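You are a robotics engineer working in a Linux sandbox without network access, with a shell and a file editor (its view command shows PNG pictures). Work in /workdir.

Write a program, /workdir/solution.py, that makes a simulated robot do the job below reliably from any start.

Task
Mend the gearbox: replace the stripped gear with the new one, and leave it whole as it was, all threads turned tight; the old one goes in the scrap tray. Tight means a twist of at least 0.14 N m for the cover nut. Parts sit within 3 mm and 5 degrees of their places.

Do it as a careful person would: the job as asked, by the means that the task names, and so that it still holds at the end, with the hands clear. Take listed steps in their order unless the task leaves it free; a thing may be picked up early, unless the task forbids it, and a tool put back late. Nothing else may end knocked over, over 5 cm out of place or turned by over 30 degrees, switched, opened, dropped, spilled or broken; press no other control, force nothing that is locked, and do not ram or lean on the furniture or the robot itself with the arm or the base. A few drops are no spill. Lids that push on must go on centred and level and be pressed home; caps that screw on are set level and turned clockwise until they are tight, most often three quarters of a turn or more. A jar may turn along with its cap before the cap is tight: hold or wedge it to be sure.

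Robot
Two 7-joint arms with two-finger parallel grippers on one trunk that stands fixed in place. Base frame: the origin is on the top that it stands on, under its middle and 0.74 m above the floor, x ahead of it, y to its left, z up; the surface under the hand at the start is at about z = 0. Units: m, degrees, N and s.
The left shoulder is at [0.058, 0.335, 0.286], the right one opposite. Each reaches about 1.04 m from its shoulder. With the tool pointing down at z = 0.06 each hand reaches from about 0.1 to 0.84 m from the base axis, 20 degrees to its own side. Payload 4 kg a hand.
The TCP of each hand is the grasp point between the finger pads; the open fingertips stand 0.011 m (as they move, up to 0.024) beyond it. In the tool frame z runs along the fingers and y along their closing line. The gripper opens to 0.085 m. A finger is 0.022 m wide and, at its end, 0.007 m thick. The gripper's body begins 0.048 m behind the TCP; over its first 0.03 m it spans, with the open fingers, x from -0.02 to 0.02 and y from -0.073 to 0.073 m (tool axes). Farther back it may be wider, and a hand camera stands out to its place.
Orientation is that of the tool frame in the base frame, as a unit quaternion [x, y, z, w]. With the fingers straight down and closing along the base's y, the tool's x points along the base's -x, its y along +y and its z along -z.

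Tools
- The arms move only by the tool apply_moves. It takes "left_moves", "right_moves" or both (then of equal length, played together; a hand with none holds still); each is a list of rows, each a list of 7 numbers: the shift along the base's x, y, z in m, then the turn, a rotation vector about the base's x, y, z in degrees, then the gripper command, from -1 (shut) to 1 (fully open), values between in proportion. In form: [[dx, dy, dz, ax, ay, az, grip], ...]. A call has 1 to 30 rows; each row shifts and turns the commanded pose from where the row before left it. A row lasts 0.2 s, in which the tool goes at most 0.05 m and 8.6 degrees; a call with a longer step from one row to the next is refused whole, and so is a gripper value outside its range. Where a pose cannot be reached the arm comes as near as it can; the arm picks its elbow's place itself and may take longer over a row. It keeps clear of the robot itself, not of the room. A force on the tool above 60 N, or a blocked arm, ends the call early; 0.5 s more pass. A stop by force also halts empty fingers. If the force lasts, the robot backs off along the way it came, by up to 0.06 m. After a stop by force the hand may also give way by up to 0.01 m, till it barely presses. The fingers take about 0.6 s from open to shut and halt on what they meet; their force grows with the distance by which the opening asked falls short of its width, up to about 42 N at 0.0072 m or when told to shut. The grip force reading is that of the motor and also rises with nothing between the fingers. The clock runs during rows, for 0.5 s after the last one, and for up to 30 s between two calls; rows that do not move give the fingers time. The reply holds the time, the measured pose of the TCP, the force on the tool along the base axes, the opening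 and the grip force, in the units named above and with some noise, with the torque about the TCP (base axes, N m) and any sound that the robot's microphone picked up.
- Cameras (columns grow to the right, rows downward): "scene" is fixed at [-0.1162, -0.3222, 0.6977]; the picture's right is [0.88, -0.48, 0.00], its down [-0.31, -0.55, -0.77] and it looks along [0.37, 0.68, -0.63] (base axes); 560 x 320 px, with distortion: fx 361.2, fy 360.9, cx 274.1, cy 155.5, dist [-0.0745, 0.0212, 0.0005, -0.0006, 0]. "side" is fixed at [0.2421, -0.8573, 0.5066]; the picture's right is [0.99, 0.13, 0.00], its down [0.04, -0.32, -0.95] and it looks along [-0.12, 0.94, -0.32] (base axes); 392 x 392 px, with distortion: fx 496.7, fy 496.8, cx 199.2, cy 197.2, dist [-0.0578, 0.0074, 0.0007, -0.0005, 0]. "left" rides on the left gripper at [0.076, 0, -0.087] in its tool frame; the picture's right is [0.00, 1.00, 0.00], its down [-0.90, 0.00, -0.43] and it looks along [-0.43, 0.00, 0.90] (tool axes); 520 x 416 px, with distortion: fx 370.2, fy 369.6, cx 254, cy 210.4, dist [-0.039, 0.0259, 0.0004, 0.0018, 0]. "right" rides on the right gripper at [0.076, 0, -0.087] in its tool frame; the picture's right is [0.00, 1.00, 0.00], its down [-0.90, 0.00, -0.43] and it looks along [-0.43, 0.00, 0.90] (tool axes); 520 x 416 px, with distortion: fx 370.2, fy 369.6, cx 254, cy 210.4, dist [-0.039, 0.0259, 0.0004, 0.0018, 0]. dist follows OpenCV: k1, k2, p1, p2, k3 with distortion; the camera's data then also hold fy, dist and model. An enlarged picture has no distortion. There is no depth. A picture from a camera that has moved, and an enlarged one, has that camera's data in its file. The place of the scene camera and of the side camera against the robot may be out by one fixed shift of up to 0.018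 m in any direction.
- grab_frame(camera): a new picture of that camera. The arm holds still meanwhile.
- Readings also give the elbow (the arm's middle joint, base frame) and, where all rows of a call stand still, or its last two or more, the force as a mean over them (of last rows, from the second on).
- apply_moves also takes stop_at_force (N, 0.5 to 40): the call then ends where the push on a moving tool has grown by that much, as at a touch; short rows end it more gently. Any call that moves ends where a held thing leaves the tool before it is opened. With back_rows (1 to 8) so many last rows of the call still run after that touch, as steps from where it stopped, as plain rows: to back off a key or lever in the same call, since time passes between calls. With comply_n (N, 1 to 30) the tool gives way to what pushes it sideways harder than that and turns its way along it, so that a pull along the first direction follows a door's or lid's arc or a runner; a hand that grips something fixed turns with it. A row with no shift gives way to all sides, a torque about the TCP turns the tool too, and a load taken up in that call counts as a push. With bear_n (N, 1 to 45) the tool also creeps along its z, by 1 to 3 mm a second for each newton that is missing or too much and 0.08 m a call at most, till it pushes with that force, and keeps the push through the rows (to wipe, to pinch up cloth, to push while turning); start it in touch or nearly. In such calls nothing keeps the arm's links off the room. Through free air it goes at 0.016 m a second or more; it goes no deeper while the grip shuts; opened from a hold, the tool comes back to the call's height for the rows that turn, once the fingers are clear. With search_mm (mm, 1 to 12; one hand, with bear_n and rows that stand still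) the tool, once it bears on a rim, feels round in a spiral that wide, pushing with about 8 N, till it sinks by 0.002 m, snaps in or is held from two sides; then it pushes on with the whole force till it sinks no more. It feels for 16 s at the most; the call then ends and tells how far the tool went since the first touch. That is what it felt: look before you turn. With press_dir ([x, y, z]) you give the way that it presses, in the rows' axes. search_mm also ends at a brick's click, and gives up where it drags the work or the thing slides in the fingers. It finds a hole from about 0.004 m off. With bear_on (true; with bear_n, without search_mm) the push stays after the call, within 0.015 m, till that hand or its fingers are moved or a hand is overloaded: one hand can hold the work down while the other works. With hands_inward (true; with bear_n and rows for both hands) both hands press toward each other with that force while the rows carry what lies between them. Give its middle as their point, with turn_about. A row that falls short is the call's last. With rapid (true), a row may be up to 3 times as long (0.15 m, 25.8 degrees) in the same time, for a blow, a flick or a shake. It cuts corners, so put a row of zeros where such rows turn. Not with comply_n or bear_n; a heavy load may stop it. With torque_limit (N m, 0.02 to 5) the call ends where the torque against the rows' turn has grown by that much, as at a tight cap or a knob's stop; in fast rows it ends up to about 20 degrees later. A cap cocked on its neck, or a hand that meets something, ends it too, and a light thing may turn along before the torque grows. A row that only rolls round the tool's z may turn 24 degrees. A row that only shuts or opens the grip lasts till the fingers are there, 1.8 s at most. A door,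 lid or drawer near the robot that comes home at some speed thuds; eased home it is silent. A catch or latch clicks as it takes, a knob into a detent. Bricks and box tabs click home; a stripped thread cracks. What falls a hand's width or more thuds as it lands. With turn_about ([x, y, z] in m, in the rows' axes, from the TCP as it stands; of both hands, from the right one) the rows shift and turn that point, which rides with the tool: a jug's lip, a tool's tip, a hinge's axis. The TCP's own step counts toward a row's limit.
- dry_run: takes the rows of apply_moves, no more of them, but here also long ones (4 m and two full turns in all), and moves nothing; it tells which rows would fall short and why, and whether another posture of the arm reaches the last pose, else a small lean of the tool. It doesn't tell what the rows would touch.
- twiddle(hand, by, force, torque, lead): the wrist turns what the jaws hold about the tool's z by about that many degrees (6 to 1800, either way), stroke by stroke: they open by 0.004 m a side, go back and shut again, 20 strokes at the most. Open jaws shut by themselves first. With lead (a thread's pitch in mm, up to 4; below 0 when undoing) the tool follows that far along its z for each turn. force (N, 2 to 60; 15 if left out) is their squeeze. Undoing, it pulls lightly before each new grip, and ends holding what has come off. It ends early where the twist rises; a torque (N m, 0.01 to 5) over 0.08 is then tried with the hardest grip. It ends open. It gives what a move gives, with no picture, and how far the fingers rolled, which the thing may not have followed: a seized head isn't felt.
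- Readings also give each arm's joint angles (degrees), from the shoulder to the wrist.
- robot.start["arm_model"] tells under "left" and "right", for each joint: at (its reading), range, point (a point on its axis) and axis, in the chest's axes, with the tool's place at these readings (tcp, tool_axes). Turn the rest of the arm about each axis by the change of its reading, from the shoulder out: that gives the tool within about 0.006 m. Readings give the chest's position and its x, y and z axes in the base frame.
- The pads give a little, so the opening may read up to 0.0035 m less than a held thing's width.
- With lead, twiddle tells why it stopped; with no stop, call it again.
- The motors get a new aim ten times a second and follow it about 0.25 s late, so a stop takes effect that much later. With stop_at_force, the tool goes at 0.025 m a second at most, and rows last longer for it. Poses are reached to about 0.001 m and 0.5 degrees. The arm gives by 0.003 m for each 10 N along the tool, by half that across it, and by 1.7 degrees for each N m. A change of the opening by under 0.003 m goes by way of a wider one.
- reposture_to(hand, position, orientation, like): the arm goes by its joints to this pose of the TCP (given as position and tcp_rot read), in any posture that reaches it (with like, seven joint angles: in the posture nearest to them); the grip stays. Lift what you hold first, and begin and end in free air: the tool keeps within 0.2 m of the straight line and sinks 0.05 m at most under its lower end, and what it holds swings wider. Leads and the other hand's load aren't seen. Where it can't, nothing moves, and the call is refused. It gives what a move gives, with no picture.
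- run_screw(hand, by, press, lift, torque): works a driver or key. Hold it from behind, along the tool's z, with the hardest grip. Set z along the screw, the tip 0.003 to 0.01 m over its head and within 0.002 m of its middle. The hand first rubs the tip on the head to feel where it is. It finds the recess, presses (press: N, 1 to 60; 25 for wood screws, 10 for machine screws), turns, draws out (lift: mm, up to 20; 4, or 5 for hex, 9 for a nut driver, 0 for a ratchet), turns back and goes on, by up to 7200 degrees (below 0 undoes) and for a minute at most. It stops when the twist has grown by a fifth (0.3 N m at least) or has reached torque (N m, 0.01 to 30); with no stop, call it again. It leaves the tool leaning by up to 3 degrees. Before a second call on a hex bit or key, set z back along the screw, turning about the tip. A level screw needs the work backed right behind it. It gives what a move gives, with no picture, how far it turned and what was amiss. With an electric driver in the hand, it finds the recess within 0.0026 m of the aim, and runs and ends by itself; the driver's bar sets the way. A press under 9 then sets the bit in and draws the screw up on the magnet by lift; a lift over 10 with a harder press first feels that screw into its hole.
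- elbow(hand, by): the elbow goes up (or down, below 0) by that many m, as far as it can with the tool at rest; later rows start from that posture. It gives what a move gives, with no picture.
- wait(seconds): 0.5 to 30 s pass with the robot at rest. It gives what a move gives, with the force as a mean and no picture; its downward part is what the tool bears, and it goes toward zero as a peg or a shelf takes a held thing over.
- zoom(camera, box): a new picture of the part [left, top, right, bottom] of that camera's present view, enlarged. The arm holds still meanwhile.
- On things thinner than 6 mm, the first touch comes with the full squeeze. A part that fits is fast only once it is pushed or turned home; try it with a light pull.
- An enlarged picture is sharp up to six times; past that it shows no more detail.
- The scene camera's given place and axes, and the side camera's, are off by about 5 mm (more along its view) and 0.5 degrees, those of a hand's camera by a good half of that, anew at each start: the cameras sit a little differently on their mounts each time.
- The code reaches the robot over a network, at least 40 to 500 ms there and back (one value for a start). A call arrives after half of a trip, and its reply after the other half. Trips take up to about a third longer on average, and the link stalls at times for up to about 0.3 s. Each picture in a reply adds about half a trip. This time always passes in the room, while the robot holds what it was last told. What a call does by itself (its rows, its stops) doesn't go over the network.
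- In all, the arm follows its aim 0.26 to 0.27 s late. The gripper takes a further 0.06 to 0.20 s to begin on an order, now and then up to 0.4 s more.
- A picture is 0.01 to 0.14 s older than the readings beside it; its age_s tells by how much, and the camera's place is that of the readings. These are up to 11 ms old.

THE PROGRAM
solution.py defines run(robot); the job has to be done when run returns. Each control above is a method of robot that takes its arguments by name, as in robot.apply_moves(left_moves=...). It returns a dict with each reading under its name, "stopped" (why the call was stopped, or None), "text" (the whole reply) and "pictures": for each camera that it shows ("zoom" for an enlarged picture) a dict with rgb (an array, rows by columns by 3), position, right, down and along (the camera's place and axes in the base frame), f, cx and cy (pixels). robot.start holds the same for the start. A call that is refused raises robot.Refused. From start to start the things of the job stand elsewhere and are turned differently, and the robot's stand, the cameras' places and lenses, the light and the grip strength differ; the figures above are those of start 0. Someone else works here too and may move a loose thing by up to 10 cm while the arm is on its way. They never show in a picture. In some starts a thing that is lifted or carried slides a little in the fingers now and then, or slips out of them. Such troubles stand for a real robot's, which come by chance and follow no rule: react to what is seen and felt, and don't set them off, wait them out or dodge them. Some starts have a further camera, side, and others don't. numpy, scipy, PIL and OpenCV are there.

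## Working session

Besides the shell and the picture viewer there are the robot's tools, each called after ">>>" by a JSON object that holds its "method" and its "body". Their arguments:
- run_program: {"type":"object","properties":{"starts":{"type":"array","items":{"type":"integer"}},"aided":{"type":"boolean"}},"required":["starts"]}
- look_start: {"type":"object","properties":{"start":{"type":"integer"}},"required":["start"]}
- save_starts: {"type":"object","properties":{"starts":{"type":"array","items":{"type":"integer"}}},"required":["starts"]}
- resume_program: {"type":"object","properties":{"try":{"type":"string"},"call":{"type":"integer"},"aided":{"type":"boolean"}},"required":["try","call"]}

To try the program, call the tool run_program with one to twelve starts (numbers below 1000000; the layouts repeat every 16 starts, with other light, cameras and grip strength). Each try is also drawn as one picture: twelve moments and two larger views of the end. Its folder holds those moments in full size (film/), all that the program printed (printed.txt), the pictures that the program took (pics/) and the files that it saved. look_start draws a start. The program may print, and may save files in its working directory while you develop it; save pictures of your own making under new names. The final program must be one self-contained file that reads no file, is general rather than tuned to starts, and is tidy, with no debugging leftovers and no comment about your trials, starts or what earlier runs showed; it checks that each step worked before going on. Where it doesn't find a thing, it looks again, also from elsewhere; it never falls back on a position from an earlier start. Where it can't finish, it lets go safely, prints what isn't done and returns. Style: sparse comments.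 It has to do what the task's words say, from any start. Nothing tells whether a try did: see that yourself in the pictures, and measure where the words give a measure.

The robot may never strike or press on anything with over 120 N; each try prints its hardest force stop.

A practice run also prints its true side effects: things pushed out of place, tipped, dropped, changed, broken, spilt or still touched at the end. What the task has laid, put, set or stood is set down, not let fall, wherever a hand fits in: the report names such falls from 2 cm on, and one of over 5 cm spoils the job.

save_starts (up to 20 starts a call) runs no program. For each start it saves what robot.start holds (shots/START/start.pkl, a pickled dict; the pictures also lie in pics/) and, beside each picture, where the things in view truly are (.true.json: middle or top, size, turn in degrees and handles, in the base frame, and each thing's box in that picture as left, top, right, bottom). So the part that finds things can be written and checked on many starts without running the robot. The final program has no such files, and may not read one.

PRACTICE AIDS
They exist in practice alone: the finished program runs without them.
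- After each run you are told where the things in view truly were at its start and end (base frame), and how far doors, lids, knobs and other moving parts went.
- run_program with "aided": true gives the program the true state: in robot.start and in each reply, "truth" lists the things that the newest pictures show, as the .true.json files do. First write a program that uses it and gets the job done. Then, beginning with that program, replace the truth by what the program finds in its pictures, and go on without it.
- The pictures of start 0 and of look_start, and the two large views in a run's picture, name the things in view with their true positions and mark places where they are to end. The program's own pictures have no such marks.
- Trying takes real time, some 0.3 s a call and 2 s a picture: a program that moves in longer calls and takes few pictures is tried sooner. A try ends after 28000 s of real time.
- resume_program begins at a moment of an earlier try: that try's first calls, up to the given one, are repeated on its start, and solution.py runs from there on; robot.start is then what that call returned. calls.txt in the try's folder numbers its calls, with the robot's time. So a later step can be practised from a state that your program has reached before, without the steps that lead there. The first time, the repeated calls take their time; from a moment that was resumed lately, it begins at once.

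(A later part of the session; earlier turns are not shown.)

>>> {"method": "run_program", "body": {"starts": [42,43,44,45,46,47,48,49,50,51,52,53], "aided": true}}

```text
start 42: the program ran to its end; ended at 1237 s after 614 calls; force stops 0; side effects: none; picture: runs/040_start42/film.png
truly, at the start (base frame, m): new gear middle [0.064, 0.218, 0.024], turned -33.0 degrees; clutch spindle middle [0.16, 0.173, 0.057], turned -90.0 degrees; gear cover middle [0.16, 0.19, 0.058], turned -90.0 degrees; cover nut middle [0.16, 0.228, 0.069], turned -90.0 degrees; scrap tray top [0.126, 0.012, 0.004], turned -117.0 degrees; gearbox leaflet middle [0.356, 0.119, 0.133], turned -91.0 degrees; former cheek middle [0.213, -0.192, 0.02], turned -88.0 degrees; scrap tray middle [0.126, 0.012, 0.013], turned -117.0 degrees; former cheek middle [0.125, -0.192, 0.02], turned -90.0 degrees; coil former leaflet middle [0.384, -0.36, 0.133], turned -90.0 degrees; cheek rest middle [0.125, -0.192, 0.009], turned -90.0 degrees
truly, at the end (base frame, m): new gear middle [0.16, 0.197, 0.046], turned -109.0 degrees; clutch spindle middle [0.16, 0.173, 0.057], turned -90.0 degrees; gear cover middle [0.16, 0.191, 0.058], turned -90.0 degrees; cover nut middle [0.16, 0.228, 0.069], turned 64.0 degrees; stripped gear middle [0.127, 0.012, 0.028], turned -60.0 degrees; scrap tray top [0.126, 0.012, 0.004], turned -117.0 degrees; gearbox leaflet middle [0.356, 0.119, 0.133], turned -91.0 degrees; gear block middle [0.17, 0.335, 0.009], turned -90.0 degrees; scrap tray middle [0.126, 0.012, 0.013], turned -117.0 degrees; former cheek middle [0.125, -0.192, 0.02], turned -90.0 degrees; former cheek middle [0.213, -0.192, 0.02], turned -88.0 degrees; cheek rest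 middle [0.125, -0.192, 0.009], turned -90.0 degrees; former cheek middle [0.037, -0.192, 0.02], turned -92.0 degrees
drop nut
The nut has slipped out.
The nut had to be drawn into the open.
The new gear is not where it was.
The gearbox is mended.
sim 1237 s, real 1556 s, 614 calls

start 43: the program ran to its end; ended at 925 s after 544 calls; force stops 0; side effects: none; picture: runs/040_start43/film.png
truly, at the start (base frame, m): new gear middle [0.081, 0.05, 0.024], turned -161.0 degrees; clutch spindle middle [0.16, 0.173, 0.057], turned -90.0 degrees; gear cover middle [0.16, 0.19, 0.058], turned -90.0 degrees; cover nut middle [0.16, 0.228, 0.069], turned -90.0 degrees; stripped gear middle [0.16, 0.197, 0.046], turned -90.0 degrees; scrap tray top [0.196, 0.071, 0.004], turned -80.0 degrees; gearbox leaflet middle [0.362, 0.207, 0.133], turned -89.0 degrees; scrap tray middle [0.196, 0.071, 0.013], turned -80.0 degrees; former cheek middle [0.213, -0.192, 0.02], turned -88.0 degrees
truly, at the end (base frame, m): new gear middle [-0.078, 0.069, 0.02], turned 30.0 degrees; clutch spindle middle [0.12, -0.017, 0.031], turned -90.0 degrees; gear cover middle [0.14, -0.05, 0.004], turned -60.0 degrees; cover nut middle [0.061, 0.131, 0.007], turned -105.0 degrees; stripped gear middle [0.196, 0.071, 0.028], turned -88.0 degrees; scrap tray top [0.196, 0.071, 0.004], turned -80.0 degrees; scrap tray middle [0.196, 0.071, 0.013], turned -80.0 degrees; gearbox leaflet middle [0.362, 0.207, 0.133], turned -89.0 degrees; gear block middle [0.17, 0.335, 0.009], turned -90.0 degrees; former cheek middle [0.125, -0.192, 0.02], turned -90.0 degrees; former cheek middle [0.213, -0.192, 0.02], turned -88.0 degrees; cheek rest middle [0.125, -0.192, 0.009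], turned -90.0 degrees; former cheek middle [0.037, -0.192, 0.02], turned -92.0 degrees
drop nut
The nut has slipped out.
The new gear is not where it was.
The hand was stopped on its way.
Not finished: the new gear is nowhere to be seen. Not in place: new gear, spindle, cover, nut.
sim 925 s, real 1336 s, 544 calls

start 44: the program ran to its end; ended at 813 s after 512 calls; force stops 0; side effects: none; picture: runs/040_start44/film.png
truly, at the start (base frame, m): new gear middle [0.264, 0.421, 0.024], turned 65.0 degrees; clutch spindle middle [0.16, 0.173, 0.057], turned -90.0 degrees; gear cover middle [0.16, 0.19, 0.058], turned -90.0 degrees; cover nut middle [0.16, 0.228, 0.069], turned -90.0 degrees; stripped gear middle [0.16, 0.197, 0.046], turned -90.0 degrees; scrap tray top [0.189, 0.03, 0.004], turned -87.0 degrees; gearbox leaflet middle [0.354, 0.138, 0.133], turned -92.0 degrees; scrap tray middle [0.189, 0.03, 0.013], turned -87.0 degrees; former cheek middle [0.213, -0.192, 0.02], turned -88.0 degrees; gear block middle [0.17, 0.335, 0.009], turned -90.0 degrees
truly, at the end (base frame, m): new gear middle [0.2, 0.577, 0.02], turned -134.0 degrees; clutch spindle middle [0.109, -0.022, 0.031], turned -59.0 degrees; gear cover middle [0.119, -0.059, 0.004], turned -75.0 degrees; cover nut middle [0.088, 0.127, 0.01], turned -150.0 degrees; stripped gear middle [0.189, 0.029, 0.028], turned -90.0 degrees; scrap tray top [0.189, 0.03, 0.004], turned -87.0 degrees; gearbox leaflet middle [0.354, 0.138, 0.133], turned -92.0 degrees; scrap tray middle [0.189, 0.03, 0.013], turned -87.0 degrees; gear block middle [0.17, 0.335, 0.009], turned -90.0 degrees; former cheek middle [0.125, -0.192, 0.02], turned -90.0 degrees; former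 cheek middle [0.213, -0.192, 0.02], turned -88.0 degrees; cheek rest middle [0.125, -0.192, 0.009], turned -90.0 degrees; former cheek middle [0.037, -0.192, 0.02], turned -92.0 degrees
drop nut
The nut has slipped out.
The new gear is not where it was.
Not finished: the new gear is nowhere to be seen. Not in place: new gear, spindle, cover, nut.
sim 813 s, real 1238 s, 512 calls

start 45: the program ran to its end; ended at 968 s after 542 calls; force stops 0; side effects: none; picture: runs/040_start45/film.png
truly, at the start (base frame, m): new gear middle [0.245, 0.164, 0.024], turned -144.0 degrees; clutch spindle middle [0.16, 0.173, 0.057], turned -90.0 degrees; gear cover middle [0.16, 0.19, 0.058], turned -90.0 degrees; cover nut middle [0.16, 0.228, 0.069], turned -90.0 degrees; scrap tray top [0.169, 0.017, 0.004], turned -91.0 degrees; gearbox leaflet middle [0.384, 0.19, 0.133], turned -90.0 degrees; scrap tray middle [0.169, 0.017, 0.013], turned -91.0 degrees; former cheek middle [0.213, -0.192, 0.02], turned -88.0 degrees
truly, at the end (base frame, m): new gear middle [0.295, -0.129, 0.02], turned 150.0 degrees; clutch spindle middle [0.026, 0.23, 0.031], turned -90.0 degrees; gear cover middle [0.058, 0.212, 0.004], turned -30.0 degrees; cover nut middle [0.08, 0.12, 0.007], turned 30.0 degrees; stripped gear middle [0.169, 0.018, 0.028], turned -90.0 degrees; scrap tray top [0.169, 0.017, 0.004], turned -91.0 degrees; gear block middle [0.17, 0.335, 0.009], turned -90.0 degrees; gearbox leaflet middle [0.384, 0.19, 0.133], turned -90.0 degrees; scrap tray middle [0.169, 0.017, 0.013], turned -91.0 degrees
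drop cover
The cover has slipped out.
The cover had to be drawn into the open.
The cover had to be drawn into the open.
The new gear is not where it was.
Not finished: the new gear is nowhere to be seen. Not in place: new gear, spindle, cover, nut.
sim 968 s, real 1414 s, 542 calls

start 46: the program ran to its end; ended at 1258 s after 780 calls; force stops 0; side effects: none; picture: runs/040_start46/film.png
truly, at the start (base frame, m): new gear middle [0.066, 0.245, 0.024], turned -143.0 degrees; clutch spindle middle [0.16, 0.173, 0.057], turned -90.0 degrees; gear cover middle [0.16, 0.19, 0.058], turned -90.0 degrees; cover nut middle [0.16, 0.228, 0.069], turned -90.0 degrees; scrap tray top [0.121, 0.0, 0.004], turned -64.0 degrees; gearbox leaflet middle [0.367, 0.194, 0.133], turned -88.0 degrees; former cheek middle [0.213, -0.192, 0.02], turned -88.0 degrees; scrap tray middle [0.121, 0.0, 0.013], turned -64.0 degrees; gear block middle [0.17, 0.335, 0.009], turned -90.0 degrees
truly, at the end (base frame, m): new gear middle [0.066, 0.245, 0.024], turned -143.0 degrees; clutch spindle middle [0.16, 0.173, 0.057], turned -90.0 degrees; gear cover middle [0.236, 0.138, 0.004], turned -82.0 degrees; cover nut middle [0.079, 0.12, 0.007], turned 27.0 degrees; stripped gear middle [0.16, 0.197, 0.046], turned -90.0 degrees; scrap tray top [0.121, 0.0, 0.004], turned -64.0 degrees; gearbox leaflet middle [0.367, 0.194, 0.133], turned -88.0 degrees; scrap tray middle [0.121, 0.0, 0.013], turned -64.0 degrees; gear block middle [0.17, 0.335, 0.009], turned -90.0 degrees; former cheek middle [0.213, -0.192, 0.02], turned -88.0 degrees; former cheek middle [0.125, -0.192, 0.02], turned -90.0 degrees; cheek rest middle [0.125, -0.192, 0.009], turned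 -90.0 degrees; former cheek middle [0.037, -0.192, 0.02], turned -92.0 degrees
The cover has slipped out.
The cover had to be drawn into the open.
The cover had to be drawn into the open.
The cover had to be drawn into the open.
The cover had to be drawn into the open.
The cover had to be drawn into the open.
The cover had to be drawn into the open.
The cover had to be drawn into the open.
The cover had to be drawn into the open.
The cover had to be drawn into the open.
The cover had to be drawn into the open.
The cover had to be drawn into the open.
The cover had to be drawn into the open.
The cover had to be drawn into the open.
The cover is out of reach.
Not finished: too much has gone wrong. Not in place: stripped gear, new gear, spindle, cover, nut.
sim 1258 s, real 1734 s, 780 calls

start 47: the program ran to its end; ended at 736 s after 370 calls; force stops 0; side effects: none; picture: runs/040_start47/film.png
truly, at the start (base frame, m): new gear middle [0.06, 0.141, 0.024], turned 34.0 degrees; clutch spindle middle [0.16, 0.173, 0.057], turned -90.0 degrees; gear cover middle [0.16, 0.19, 0.058], turned -90.0 degrees; cover nut middle [0.16, 0.228, 0.069], turned -90.0 degrees; stripped gear middle [0.16, 0.197, 0.046], turned -90.0 degrees; gearbox leaflet middle [0.362, 0.169, 0.133], turned -96.0 degrees; scrap tray middle [0.13, 0.023, 0.013], turned -67.0 degrees; former cheek middle [0.213, -0.192, 0.02], turned -88.0 degrees
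truly, at the end (base frame, m): new gear middle [0.033, 0.294, 0.02], turned -171.0 degrees; clutch spindle middle [0.171, -0.046, 0.031], turned -90.0 degrees; gear cover middle [0.19, -0.079, 0.004], turned -60.0 degrees; cover nut middle [0.201, 0.089, 0.007], turned 57.0 degrees; stripped gear middle [0.131, 0.023, 0.028], turned -91.0 degrees; scrap tray top [0.13, 0.023, 0.004], turned -67.0 degrees; gearbox leaflet middle [0.362, 0.169, 0.133], turned -96.0 degrees; gear block middle [0.17, 0.335, 0.009], turned -90.0 degrees; scrap tray middle [0.13, 0.023, 0.013], turned -67.0 degrees; former cheek middle [0.125, -0.192, 0.02], turned -90.0 degrees; former cheek middle [0.213, -0.192, 0.02], turned -88.0 degrees; cheek rest middle [0.125, -0.192, 0.009], turned -90.0 degrees; former cheek middle [0.037, -0.192, 0.02], turned -92.0 degrees
The new gear is not where it was.
Not finished: the new gear is nowhere to be seen. Not in place: new gear, spindle, cover, nut.
sim 736 s, real 1053 s, 370 calls

start 48: the program ran to its end; ended at 745 s after 440 calls; force stops 0; side effects: none; picture: runs/040_start48/film.png
truly, at the start (base frame, m): new gear middle [0.262, 0.419, 0.024], turned -95.0 degrees; clutch spindle middle [0.16, 0.173, 0.057], turned -90.0 degrees; gear cover middle [0.16, 0.19, 0.058], turned -90.0 degrees; cover nut middle [0.16, 0.228, 0.069], turned -90.0 degrees; stripped gear middle [0.16, 0.197, 0.046], turned -90.0 degrees; scrap tray top [0.177, 0.039, 0.004], turned -106.0 degrees; gearbox leaflet middle [0.391, 0.153, 0.133], turned -90.0 degrees; scrap tray middle [0.177, 0.039, 0.013], turned -106.0 degrees; former cheek middle [0.213, -0.192, 0.02], turned -88.0 degrees
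truly, at the end (base frame, m): new gear middle [0.24, 0.129, 0.014], turned -62.0 degrees; clutch spindle middle [0.021, 0.209, 0.031], turned -90.0 degrees; gear cover middle [0.058, 0.2, 0.004], turned -14.0 degrees; cover nut middle [0.09, 0.119, 0.007], turned -3.0 degrees; stripped gear middle [0.178, 0.04, 0.028], turned -89.0 degrees; scrap tray top [0.177, 0.039, 0.004], turned -106.0 degrees; gearbox leaflet middle [0.391, 0.153, 0.133], turned -90.0 degrees; scrap tray middle [0.177, 0.039, 0.013], turned -106.0 degrees; gear block middle [0.17, 0.335, 0.009], turned -90.0 degrees; former cheek middle [0.213, -0.192, 0.02], turned -88.0 degrees; former cheek middle [0.125, -0.192, 0.02], turned -90.0 degrees; cheek rest middle [0.125, -0.192, 0.009], turned -90.0 degrees
The new gear is not where it was.
Not finished: the new gear is nowhere to be seen. Not in place: new gear, spindle, cover, nut.
sim 745 s, real 1115 s, 440 calls

start 49: the program ran to its end; ended at 1322 s after 1027 calls; force stops 0; side effects: none; picture: runs/040_start49/film.png
truly, at the start (base frame, m): new gear middle [0.239, 0.323, 0.024], turned 78.0 degrees; clutch spindle middle [0.16, 0.173, 0.057], turned -90.0 degrees; gear cover middle [0.16, 0.19, 0.058], turned -90.0 degrees; cover nut middle [0.16, 0.228, 0.069], turned -90.0 degrees; stripped gear middle [0.16, 0.197, 0.046], turned -90.0 degrees; scrap tray top [0.011, 0.18, 0.004], turned 171.0 degrees; gearbox leaflet middle [0.39, 0.182, 0.133], turned -89.0 degrees; former cheek middle [0.213, -0.192, 0.02], turned -88.0 degrees; former cheek middle [0.125, -0.192, 0.02], turned -90.0 degrees; cheek rest middle [0.125, -0.192, 0.009], turned -90.0 degrees; coil former leaflet middle [0.384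, -0.36, 0.133], turned -90.0 degrees; gear block middle [0.17, 0.335, 0.009], turned -90.0 degrees
truly, at the end (base frame, m): new gear middle [0.161, 0.004, 0.024], turned 34.0 degrees; clutch spindle middle [0.217, 0.05, 0.031], turned -90.0 degrees; gear cover middle [0.218, 0.012, 0.004], turned -89.0 degrees; cover nut middle [0.16, 0.08, 0.007], turned 59.0 degrees; stripped gear middle [0.009, 0.179, 0.028], turned -90.0 degrees; scrap tray top [0.011, 0.18, 0.004], turned 171.0 degrees; former cheek middle [0.125, -0.192, 0.02], turned -90.0 degrees; former cheek middle [0.213, -0.192, 0.02], turned -88.0 degrees; cheek rest middle [0.125, -0.192, 0.009], turned -90.0 degrees; former cheek middle [0.037, -0.192, 0.02], turned -92.0 degrees; scrap tray middle [0.011, 0.18, 0.013], turned 171.0 degrees; gearbox leaflet middle [0.39, 0.182, 0.133], turned -89.0 degrees; gear block middle [0.17, 0.335, 0.009], turned -90.0 degrees; coil former leaflet middle [0.384, -0.36, 0.133], turned -90.0 degrees
drop stripped gear
The stripped gear has slipped out.
The new gear is not where it was.
The new gear does not go home.
The new gear does not go home.
The new gear does not go home.
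The new gear does not go home.
The new gear does not go home.
The new gear does not go home.
The new gear does not go home.
The new gear does not go home.
The new gear does not go home.
The new gear does not go home.
The new gear does not go home.
The new gear does not go home.
The new gear does not go home.
Not finished: too much has gone wrong. Not in place: new gear, spindle, cover, nut.
sim 1322 s, real 1889 s, 1027 calls

start 50: the program ran to its end; ended at 814 s after 406 calls; force stops 0; side effects: none; picture: runs/040_start50/film.png
truly, at the start (base frame, m): new gear middle [0.241, 0.186, 0.024], turned 70.0 degrees; clutch spindle middle [0.16, 0.173, 0.057], turned -90.0 degrees; gear cover middle [0.16, 0.19, 0.058], turned -90.0 degrees; cover nut middle [0.16, 0.228, 0.069], turned -90.0 degrees; stripped gear middle [0.16, 0.197, 0.046], turned -90.0 degrees; gearbox leaflet middle [0.391, 0.178, 0.133], turned -90.0 degrees; former cheek middle [0.213, -0.192, 0.02], turned -88.0 degrees; former cheek middle [0.125, -0.192, 0.02], turned -90.0 degrees; cheek rest middle [0.125, -0.192, 0.009], turned -90.0 degrees; coil former leaflet middle [0.384, -0.36, 0.133], turned -90.0 degrees
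truly, at the end (base frame, m): new gear middle [0.257, 0.577, 0.02], turned 69.0 degrees; clutch spindle middle [0.211, 0.039, 0.031], turned -91.0 degrees; gear cover middle [0.21, 0.001, 0.004], turned -91.0 degrees; cover nut middle [0.159, 0.08, 0.007], turned 58.0 degrees; gearbox leaflet middle [0.391, 0.178, 0.133], turned -90.0 degrees; gear block middle [0.17, 0.335, 0.009], turned -90.0 degrees; scrap tray middle [0.044, 0.172, 0.013], turned -12.0 degrees; former cheek middle [0.213, -0.192, 0.02], turned -88.0 degrees; former cheek middle [0.125, -0.192, 0.02], turned -90.0 degrees; cheek rest middle [0.125, -0.192, 0.009], turned -90.0 degrees
drop spindle
The spindle has slipped out.
The new gear is not where it was.
Not finished: the new gear is nowhere to be seen. Not in place: new gear, spindle, cover, nut.
sim 814 s, real 1146 s, 406 calls

start 51: the program ran to its end; ended at 704 s after 369 calls; force stops 0; side effects: none; picture: runs/040_start51/film.png
truly, at the start (base frame, m): new gear middle [0.237, 0.304, 0.024], turned 177.0 degrees; clutch spindle middle [0.16, 0.173, 0.057], turned -90.0 degrees; gear cover middle [0.16, 0.19, 0.058], turned -90.0 degrees; cover nut middle [0.16, 0.228, 0.069], turned -90.0 degrees; stripped gear middle [0.16, 0.197, 0.046], turned -90.0 degrees; scrap tray top [0.141, 0.032, 0.004], turned -103.0 degrees; gearbox leaflet middle [0.384, 0.193, 0.133], turned -89.0 degrees; scrap tray middle [0.141, 0.032, 0.013], turned -103.0 degrees; former cheek middle [0.213, -0.192, 0.02], turned -88.0 degrees
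truly, at the end (base frame, m): new gear middle [0.16, 0.197, 0.046], turned 180.0 degrees; clutch spindle middle [0.16, 0.173, 0.057], turned -90.0 degrees; gear cover middle [0.16, 0.19, 0.058], turned -90.0 degrees; cover nut middle [0.16, 0.228, 0.069], turned 38.0 degrees; stripped gear middle [0.14, 0.032, 0.028], turned -90.0 degrees; scrap tray top [0.141, 0.032, 0.004], turned -103.0 degrees; gearbox leaflet middle [0.384, 0.193, 0.133], turned -89.0 degrees; gear block middle [0.17, 0.335, 0.009], turned -90.0 degrees; scrap tray middle [0.141, 0.032, 0.013], turned -103.0 degrees; former cheek middle [0.125, -0.192, 0.02], turned -90.0 degrees; former cheek middle [0.213, -0.192, 0.02], turned -88.0 degrees; cheek rest middle [0.125, -0.192, 0.009], turned -90.0 degrees; former cheek middle [0.037, -0.192, 0.02], turned -92.0 degrees
The gearbox is mended.
sim 704 s, real 986 s, 369 calls

start 52: the program ran to its end; ended at 965 s after 571 calls; force stops 0; side effects: none; picture: runs/040_start52/film.png
truly, at the start (base frame, m): new gear middle [0.05, 0.146, 0.024], turned -16.0 degrees; clutch spindle middle [0.16, 0.173, 0.057], turned -90.0 degrees; gear cover middle [0.16, 0.19, 0.058], turned -90.0 degrees; cover nut middle [0.16, 0.228, 0.069], turned -90.0 degrees; stripped gear middle [0.16, 0.197, 0.046], turned -90.0 degrees; scrap tray top [0.123, 0.037, 0.004], turned -91.0 degrees; gearbox leaflet middle [0.36, 0.206, 0.133], turned -85.0 degrees; gear block middle [0.17, 0.335, 0.009], turned -90.0 degrees; scrap tray middle [0.123, 0.037, 0.013], turned -91.0 degrees; former cheek middle [0.213, -0.192, 0.02], turned -88.0 degrees
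truly, at the end (base frame, m): new gear middle [-0.058, 0.577, 0.02], turned 158.0 degrees; clutch spindle middle [0.22, -0.01, 0.031], turned -90.0 degrees; gear cover middle [0.221, -0.049, 0.004], turned -90.0 degrees; cover nut middle [0.242, 0.098, 0.007], turned 69.0 degrees; stripped gear middle [0.122, 0.037, 0.028], turned -74.0 degrees; scrap tray top [0.123, 0.037, 0.004], turned -91.0 degrees; gear block middle [0.17, 0.335, 0.009], turned -90.0 degrees; gearbox leaflet middle [0.36, 0.206, 0.133], turned -85.0 degrees; scrap tray middle [0.123, 0.037, 0.013], turned -91.0 degrees
drop cover
The cover has slipped out.
The cover had to be drawn into the open.
The cover had to be drawn into the open.
The new gear is not where it was.
Not finished: the new gear is nowhere to be seen. Not in place: new gear, spindle, cover, nut.
sim 965 s, real 1381 s, 571 calls

start 53: the program ran to its end; ended at 1373 s after 779 calls; force stops 0; side effects: none; picture: runs/040_start53/film.png
truly, at the start (base frame, m): new gear middle [0.229, 0.102, 0.024], turned -15.0 degrees; clutch spindle middle [0.16, 0.223, 0.057], turned -90.0 degrees; gear cover middle [0.16, 0.24, 0.058], turned -90.0 degrees; cover nut middle [0.16, 0.278, 0.069], turned -90.0 degrees; stripped gear middle [0.16, 0.247, 0.046], turned -90.0 degrees; scrap tray top [0.071, 0.169, 0.004], turned -8.0 degrees; gearbox leaflet middle [0.385, 0.264, 0.133], turned -88.0 degrees; former cheek middle [0.213, -0.142, 0.02], turned -88.0 degrees; coil former leaflet middle [0.384, -0.31, 0.133], turned -90.0 degrees; gear block middle [0.17, 0.385, 0.009], turned -90.0 degrees; former cheek middle [0.125, -0.142, 0.02], turned -90.0 degrees; cheek rest middle [0.125, -0.142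, 0.009], turned -90.0 degrees
truly, at the end (base frame, m): new gear middle [0.16, 0.247, 0.046], turned -44.0 degrees; clutch spindle middle [0.16, 0.222, 0.057], turned -90.0 degrees; gear cover middle [0.16, 0.239, 0.058], turned -91.0 degrees; cover nut middle [0.16, 0.278, 0.069], turned 112.0 degrees; stripped gear middle [0.073, 0.169, 0.028], turned -90.0 degrees; scrap tray top [0.071, 0.169, 0.004], turned -8.0 degrees; scrap tray middle [0.071, 0.169, 0.013], turned -8.0 degrees; gear block middle [0.17, 0.385, 0.009], turned -90.0 degrees; gearbox leaflet middle [0.385, 0.264, 0.133], turned -88.0 degrees; former cheek middle [0.125, -0.142, 0.02], turned -90.0 degrees; former cheek middle [0.213, -0.142, 0.02], turned -88.0 degrees; cheek rest middle [0.125, -0.142, 0.009], turned -90.0 degrees; former cheek middle [0.037, -0.142, 0.02], turned -92.0 degrees
drop nut
The nut has slipped out.
The new gear is not where it was.
The gearbox is mended.
sim 1373 s, real 1900 s, 779 calls
```

```bash
cd /workdir; wc -l src/*.py dev/*.py; cat dev/build.sh; ls runs | tail -20
```

```text
   409 src/a_base.py
   221 src/b_view.py
   127 src/c_sight.py
   888 src/d_job.py
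   261 dev/base.py
    19 dev/col1.py
    13 dev/e1.py
    19 dev/e10.py
    38 dev/e11.py
    12 dev/e12.py
    19 dev/e13.py
    63 dev/e14.py
    20 dev/e15.py
    10 dev/e16.py
    21 dev/e17.py
    23 dev/e18.py
    24 dev/e19.py
    28 dev/e2.py
    17 dev/e20.py
    12 dev/e21.py
    27 dev/e22.py
    16 dev/e3.py
     6 dev/e4.py
    12 dev/e5.py
    13 dev/e6.py
    30 dev/e7.py
    18 dev/e8.py
    18 dev/e9.py
    12 dev/ed.py
   380 dev/job0.py
     7 dev/last.py
    95 dev/lib0.py
    42 dev/mkres.py
    13 dev/mont.py
   133 dev/motion0.py
    29 dev/off.py
    29 dev/off2.py
    12 dev/pk.py
    28 dev/pv.py
    17 dev/s1.py
    42 dev/shapes.py
    33 dev/sight_aided.py
    32 dev/st.py
    10 dev/t1.py
    13 dev/t10.py
    39 dev/t11.py
    24 dev/t12.py
    20 dev/t13.py
    10 dev/t14.py
     8 dev/t15.py
     9 dev/t2.py
     9 dev/t3.py
    26 dev/t4.py
    13 dev/t5.py
    11 dev/t6.py
    19 dev/t7.py
    17 dev/t8.py
    21 dev/t9.py
    52 dev/trace.py
     7 dev/trace2.py
   236 dev/view.py
    20 dev/x1.py
    23 dev/x2.py
    19 dev/x3.py
    18 dev/x4.py
  3912 total
#!/bin/bash
cd /workdir; cat src/a_base.py src/b_view.py src/c_sight.py src/d_job.py $@ dev/trace2.py dev/trace.py > solution.py; python3 -m py_compile solution.py
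035_start36
035_start37
035_start40
035_start41
036_start41
037_start29
038_start31
039_start28
040_start42
040_start43
040_start44
040_start45
040_start46
040_start47
040_start48
040_start49
040_start50
040_start51
040_start52
040_start53
```

```bash
cd /workdir; cat src/a_base.py
```

```text
"""Mends the gearbox with the right arm, guided by the camera on its hand."""
import math
from contextlib import suppress
from dataclasses import dataclass, replace
from functools import cached_property
from itertools import islice, product

import cv2
import numpy as np
from scipy.spatial import ConvexHull
from scipy.spatial.transform import Rotation

UP = np.array([0.0, 0.0, 1.0])
RISE = np.array([0.0, 0.0, 1.0, 0.0, 0.0, 0.0])
DOWN = np.diag([-1.0, 1.0, -1.0])


class Trouble(Exception):
    """A step has failed and may be tried again."""


class NoWay(Trouble):
    """The hand cannot get where it is wanted."""


class Stuck(Exception):
    """The job cannot go on."""


# Geometry

def turn(vector):
    return Rotation.from_rotvec(vector, degrees=True).as_matrix()


def attitude(yaw, lean=0.0, roll=0.0):
    """The tool's axes. A positive lean raises the camera's side; roll tips the closing line."""
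    return turn([0, 0, yaw]) @ DOWN @ turn([roll, 0, 0]) @ turn([0, lean, 0])


def wrap(angle, period=360.0):
    return (angle + period / 2) % period - period / 2


def bearing(y, x):
    return math.degrees(math.atan2(y, x))


def distance(a, b):
    return float(np.linalg.norm(np.subtract(a, b)))


class Frame:
    def __init__(self, p=(0, 0, 0), R=None):
        self.p = np.array(p, float)
        self.R = np.eye(3) if R is None else np.array(R, float)

    @classmethod
    def upright(cls, p, heading=0.0):
        return cls(p, turn([0, 0, heading]))

    @classmethod
    def of_hand(cls, pose):
        return cls(pose[:3], attitude(*pose[3:]))

    @classmethod
    def of_camera(cls, picture):
        return cls(picture["position"], np.array([picture[axis] for axis in ("right", "down", "along")]).T)

    def __call__(self, points):
        return np.asarray(points, float) @ self.R.T + self.p

    def __mul__(self, other):
        return Frame(self(other.p), self.R @ other.R)

    def inverse(self):
        return Frame(-self.p @ self.R, self.R.T)

    def nudged(self, step, axes):
        """Shifted (m) along the given axes and turned (radians) about them."""
        return Frame(self.p + axes @ step[:3], Rotation.from_rotvec(axes @ step[3:]).as_matrix() @ self.R)

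    @property
    def heading(self):
        return bearing(-self.R[0, 1], self.R[1, 1])

    @property
    def tilt(self):
        return math.degrees(math.acos(np.clip(self.R[2, 2], -1, 1)))


def block(x, y, z, step=0.005):
    axes = [np.linspace(a, b, math.ceil(abs(b - a) / step) + 1) for a, b in (x, y, z)]
    return np.stack(np.meshgrid(*axes), -1).reshape(-1, 3)


def ring(radius, z, count=24):
    a = np.arange(count) * 2 * np.pi / count
    return np.stack([radius * np.cos(a), radius * np.sin(a), np.full(count, z)], 1)


def disc(radius):
    return cv2.getStructuringElement(cv2.MORPH_ELLIPSE, (2 * radius + 1,) * 2)


# Models of the things and of the hand

@dataclass(frozen=True, eq=False)
class Solid:
    """A convex piece of a thing, in one colour."""
    colour: str
    corners: np.ndarray


@dataclass(frozen=True)
class Hold:
    """A way to grip a part."""
    width: float
    opening: float
    contact: float  # height on the part
    depth: float  # of the fingertips beyond that
    span: tuple  # the heights between which the pads can bear
    leeway: float = 0.0  # and how far along the part's length, either way


@dataclass(frozen=True, eq=False)
class Part:
    name: str
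    shape: tuple
    holds: tuple = ()
    seat: tuple = (0, 0, 0)  # in the gearbox's axes
    entry: float = 0.0  # how far it is guided into its seat
    rests: tuple = (0,)  # tilts at which it lies still

    @cached_property
    def corners(self):
        return np.vstack([solid.corners for solid in self.shape])

    @cached_property
    def bodies(self):
        """The solids, without the flat marks on their faces."""
        return [solid for solid in self.shape if np.ptp(solid.corners[:, 2]) > 0]

    @cached_property
    def middle(self):
        return (self.corners.min(0) + self.corners.max(0)) / 2

    @cached_property
    def radius(self):
        return float(np.linalg.norm(self.corners - self.middle, axis=1).max())

    @cached_property
    def points(self):
        main = self.shape[0].corners
        inner = block(*zip(0.75 * main.min(0)[:2], 0.75 * main.max(0)[:2]), (main[:, 2].min(),) * 2, 0.009)
        return np.vstack([self.corners[::2], inner])


def lathe(colour, *profile, at=(0, 0)):
    """A round solid from (radius, height) pairs in mm."""
    return Solid(colour, np.vstack([ring(r, z) + [*at, 0] for r, z in profile]) / 1000)


def slab(colour, length, width, corner, *heights):
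    """A plate with round corners, in mm."""
    arc = ring(corner, 0, 16) @ turn([0, 0, 11.25])
    outline = arc + np.sign(arc) * [length / 2 - corner, width / 2 - corner, 0]
    return Solid(colour, np.vstack([outline + z * UP for z in heights]) / 1000)


def gear(name, colour, radius):
    shape = (lathe(colour, (radius, 13), (radius, 17.5)), lathe(colour, (5.9, 17.5), (5.9, 47), (4.9, 48)),
             lathe(colour, (4.9, 48)), lathe("steel", (2.5, 0), (2.5, 13)))
    holds = (Hold(0.012, 0.022, 0.039, 0.009, (0.019, 0.047)), Hold(radius / 500, 0.045, 0.0153, 0.007, (0.013, 0.0175)))
    return Part(name, shape, holds, (0.007, 0, 0.022), 0.012, (0, 37, 112))


OLD_GEAR = gear("stripped gear", "brown", 17.7)
NEW_GEAR = gear("new gear", "white", 18.3)
SPINDLE = Part("spindle",
               (lathe("blue", (5, 42), (5, 57.3), (3.5, 59)), lathe("blue", (3.5, 59)), lathe("white", (5, 22), (5, 42)),
                lathe("dark", (13.8, 17), (13.8, 22)), lathe("white", (6.7, 7), (6.7, 17)), lathe("steel", (2, 0), (2, 7))),
               (Hold(0.01, 0.021, 0.048, 0.011, (0.023, 0.057)), Hold(0.0276, 0.036, 0.0195, 0.007, (0.017, 0.022))),
               (-0.017, 0, 0.027), 0.007, (0, 104))
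COVER = Part("cover",
             (slab("grey", 96, 54.4, 12, 2, 6.8), slab("grey", 94.3, 52.7, 11.5, 8),
              *(lathe("hole", (r, 7.3), at=(x, 0)) for x, r in ((-17, 5.5), (7, 6.5), (38, 3.3)))),
             (Hold(0.054, 0.066, 0.0045, 0.0035, (0.0045, 0.0045), 0.036),), (0, 0, 0.054), 0.018)
NUT = Part("nut",
           (lathe("brass", (9.7, 3.7), (9.7, 14)), lathe("brass", (9.6, 14)), lathe("brass", (7.8, 0), (7.8, 3.7)),
            lathe("hole", (3.3, 13.8)), lathe("hole", (3.3, 0.2))),
           (Hold(0.02, 0.028, 0.008, 0.006, (0.004, 0.014)),), (0.038, 0, 0.062), 0.003, (0, 90, 180))
TRAY = Part("scrap tray", (slab("red", 100, 85, 10, 3, 25),))
GEARBOX = Part("gearbox", tuple(Solid(solid.colour, solid.corners + part.seat)
                                for part in (SPINDLE, NUT, COVER) for solid in part.shape[:2]))
TRAY_SIZE, TRAY_HOLLOW, TRAY_FLOOR, TRAY_RIM = (0.1, 0.085), (0.084, 0.069), 0.004, 0.025
BASE_SIZE, HOUSING_SIZE, HOUSING_RIM = (0.137, 0.062), (0.094, 0.052), 0.054
STUD_TOP, PITCH = 0.071, 0.001
NUT_OFFSET = 0.002  # from the middle of the pads; it keeps the wrist off the left arm's column
HAND_CAMERA = (0.0763, 0.0, -0.0864)


def tip_reach(width):
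    return float(np.interp(width, [0.02, 0.03, 0.04, 0.054, 0.07, 0.085],
                           [0.0243, 0.0237, 0.0224, 0.0201, 0.0164, 0.0112]))


def hand_points(width):
    tip, half = tip_reach(width), width / 2
    side = np.vstack([block((-0.011, 0.011), (half, half + 0.007), (tip - 0.006, tip), 0.006),
                      block((-0.011, 0.011), (half, half + 0.014), (tip - 0.035, tip - 0.011), 0.012),
                      block((-0.02, 0.02), (half, half + 0.03), (tip - 0.055, tip - 0.042), 0.014),
                      block((-0.02, 0.02), (0.0, 0.064 + 0.1 * width), (-0.08, -0.05), 0.016)])
    camera = [block((0.03, 0.1), (-0.025, 0.025), (-0.12, -0.08), 0.025),
              block((0.03, 0.085), (-0.048, 0.048), (-0.17, -0.14), 0.03)]
    wrist = [ring(0.047, -z, 16) for z in np.arange(0.08, 0.37, 0.04)]
    return np.vstack([side, side * [1, -1, 1]] + camera + wrist)


def finger_pieces(width):
    tip, half = tip_reach(width), width / 2
    boxes = (((-0.011, 0.011), (half - 0.001, half + 0.009), (tip - 0.04, tip + 0.0005)),
             ((-0.012, 0.012), (half + 0.003, half + 0.018), (tip - 0.05, tip - 0.01)),
             ((-0.021, 0.021), (half + 0.004, half + 0.04), (tip - 0.065, tip - 0.04)))
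    pieces = [block(*box, 1.0) for box in boxes]
    return pieces + [piece * [1, -1, 1] for piece in pieces]


class Terrain:
    """Heights of all that stands on the bench."""
    CELL, LOW, SHAPE = 0.002, np.array([-0.16, -0.3]), (330, 480)
    XY = LOW + CELL * np.stack(np.indices(SHAPE), -1)
    TALLEST = 0.27

    def __init__(self, bare):
        """Where the bench has not been seen, something is taken to rise steeply, and to go on rising towards the back."""
        _, labels, patches, _ = cv2.connectedComponentsWithStats(np.uint8(bare))
        unknown = cv2.morphologyEx(np.uint8(~bare | (patches[labels, cv2.CC_STAT_AREA] < 1500)), cv2.MORPH_OPEN, disc(2))
        depth = np.minimum(cv2.distanceTransform(unknown, cv2.DIST_L2, 5), 500)
        back = self.SHAPE[0] - 40
        behind = np.arange(self.SHAPE[0])[:, None] - back + np.argmin(unknown[back::-1], 0)
        behind = cv2.dilate(np.float32(behind * unknown), np.ones((1, 11), np.uint8))
        self.height = np.float32(np.minimum(0.016 * unknown + 2 * self.CELL * np.maximum(depth, behind), self.TALLEST))
        self.grown = {}

    @classmethod
    def inside(cls, frame, size):
        return (np.abs((cls.XY - frame.p[:2]) @ turn([0, 0, frame.heading])[:2, :2]) <= np.array(size) / 2).all(-1)

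    @classmethod
    def within(cls, centre, radius):
        return np.linalg.norm(cls.XY - centre[:2], axis=-1) <= radius

    def add(self, cells, top):
        self.height[cells] = np.maximum(self.height[cells], top)
        self.grown = {}

    def add_solid(self, corners):
        cells = ((self.XY >= corners[:, :2].min(0)) & (self.XY <= corners[:, :2].max(0))).all(-1)
        planes = ConvexHull(np.vstack([corners, corners * [1, 1, 0] - UP])).equations
        beyond = self.XY[cells] @ planes[:, :2].T + planes[:, 3]
        roof = planes[:, 2] > 0.01
        walls = np.abs(planes[:, 2]) <= 0.01
        self.add(cells, (-beyond[:, roof] / planes[roof, 2]).min(1) * (beyond[:, walls] <= 0).all(1))

    def under(self, points, margin):
        """The height of all that stands within the margin of each point."""
        radius = round(margin / self.CELL)
        if radius not in self.grown:
            self.grown[radius] = cv2.dilate(self.height, disc(radius))
        index = np.clip(np.rint((points[..., :2] - self.LOW) / self.CELL).astype(int), 0, np.array(self.SHAPE) - 1)
        return self.grown[radius][index[..., 0], index[..., 1]]

    def gap(self, points, margin):
        return (points[..., 2] - self.under(points, margin)).min(-1)


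# Motion

class Arm:
    """The right arm. A pose is x, y, z, yaw, lean and roll; the yaw counts on past half a turn."""

    def __init__(self, robot):
        self.robot, self.reply, self.command = robot, robot.start, 1.0
        self.left_model = robot.start["arm_model"]["left"]
        self.left_base = np.array(self.left_model["point"][0][:2])
        model = robot.start["arm_model"]["right"]
        shoulder, elbow, wrist = np.array(model["point"])[[1, 3, 5]]
        self.shoulder, self.wrist = shoulder + robot.start["chest position"], -distance(wrist, model["tcp"]) * UP
        self.span = distance(shoulder, elbow) + distance(elbow, wrist) - 0.008

    @property
    def frame(self):
        return Frame(self.reply["right_position"], Rotation.from_quat(self.reply["right_tcp_rot"]).as_matrix())

    @property
    def pose(self):
        return self.pose_of(self.frame)

    @property
    def width(self):
        return self.reply["right_grip_width"]

    @property
    def stopped(self):
        return bool(self.reply["stopped"])

    def pose_of(self, frame):
        wrist, R = self.reply["right_joint angles"][6] - 100.0, frame.R
        return np.r_[frame.p, wrist + wrap(frame.heading - wrist), bearing(R[2, 0], -R[2, 2]),
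                     bearing(-R[2, 1], math.hypot(R[0, 1], R[1, 1]))]

    def row(self, shift=(0, 0, 0), twist=0.0):
        return [*shift, 0, 0, twist, self.command]

    def stroke(self, angle, rise, step=12):
        """Rows that turn the hand about the nut between its pads."""
        shares = np.linspace(0, 1, max(1, math.ceil(abs(angle) / step)) + 1)
        path = [turn([0, 0, angle * share]) @ self.frame.R[:, 0] * NUT_OFFSET + rise * share * UP for share in shares]
        return [self.row(shift, angle * shares[1]) for shift in np.diff(path, axis=0)]

    def play(self, rows, **options):
        """Plays the rows; false if a stop or the arm's reach cut them short."""
        rows = np.array(rows, float).tolist()
        for k in range(0, len(rows), 30):
            self.reply = self.robot.apply_moves(right_moves=rows[k:k + 30], **options)
            if self.stopped or "out of reach" in self.reply["text"]:
                return False
        return True

    def wait(self, seconds):
        self.reply = self.robot.wait(seconds=seconds)

    def set_opening(self, width):
        self.command = float(np.clip(width / 0.0425 - 1, -1, 1))

    def grip(self, width):
        before = self.command
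        self.set_opening(width)
        if self.command != before:
            self.play([self.row()])

    def rows_through(self, poses, step, angle=8.0):
        rows, last = [], self.pose
        for pose in poses:
            change = np.asarray(pose, float) - last
            if rows and np.abs(change).max() < 1e-6:
                continue
            turning = math.hypot(change[3], change[4]) + abs(change[5])
            n = max(1, math.ceil(max(np.linalg.norm(change[:3]) / step, turning / angle)))
            turns = [attitude(*(last + change * k / n)[3:]) for k in range(n + 1)]
            rows += [[*(change[:3] / n), *Rotation.from_matrix(b @ a.T).as_rotvec(degrees=True), self.command]
                     for a, b in zip(turns, turns[1:])]
            last = last + change
        return rows

    def follow(self, poses, step=0.03, **options):
        return self.play(self.rows_through(poses, step), **options)

    def shift(self, by, step=0.01, **options):
        n = max(1, math.ceil(np.linalg.norm(by) / step))
        return self.play([self.row(np.array(by) / n)] * n, **options)

    def settle(self, pose, tolerance=0.0007):
        for _ in range(4):
            error = pose[:3] - self.frame.p
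            if np.linalg.norm(error * [1, 1, 0.6]) < tolerance:
                return
            self.shift(0.8 * error)

    def may_reach(self, pose, points=np.zeros((1, 3))):
        """A quick test: the arm is long enough, and the points on the hand miss the left arm's column."""
        hand = Frame.of_hand(pose)
        return (distance(hand(self.wrist), self.shoulder) < self.span
                and np.linalg.norm(hand(points)[:, :2] - self.left_base, axis=1).min() > 0.046)

    def reaches(self, poses):
        if not all(self.may_reach(pose) for pose in poses[1:]):
            return False
        for coarse in (1, 1.5, 2, 3, 5, 10):
            rows = np.array(self.rows_through(poses, 0.03 * coarse, 8.0 * coarse), float).tolist()
            if len(rows) <= 30:
                break
        try:
            return "fall short" not in self.robot.dry_run(right_moves=rows)["text"]
        except self.robot.Refused:
            return False

    def left_turns(self, target):
        """The steps in which the left arm turns till it points away from the target."""
        away, hand = self.left_base - target[:2], self.reply["left_position"][:2] - self.left_base
        now, goal = bearing(hand[1], hand[0]), np.clip(bearing(away[1], away[0]) % 360, 85, 170)
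        change = wrap(goal - now)
        return goal - np.linspace(change, 0, math.ceil(abs(change) / 45) + 1)[1:] if abs(change) > 12 else []

    def left_away(self, target):
        model = self.left_model
        for angle in self.left_turns(target):
            joints = [-float(angle), 15, 0, 80, 0, 85, -90]
            tool = Frame(self.reply["chest position"])
            for at, point, axis, value in zip(model["at"], model["point"], model["axis"], joints):
                Q = turn(np.array(axis) / np.linalg.norm(axis) * (value - at))
                tool = tool * Frame(point - Q @ point, Q)
            tool = tool * Frame(model["tcp"], np.array(model["tool_axes"]).T)
            try:
                self.reply = self.robot.reposture_to(hand="left", position=tool.p.tolist(), like=joints,
                                                     orientation=Rotation.from_matrix(tool.R).as_quat().tolist())
            except self.robot.Refused:
                return
```

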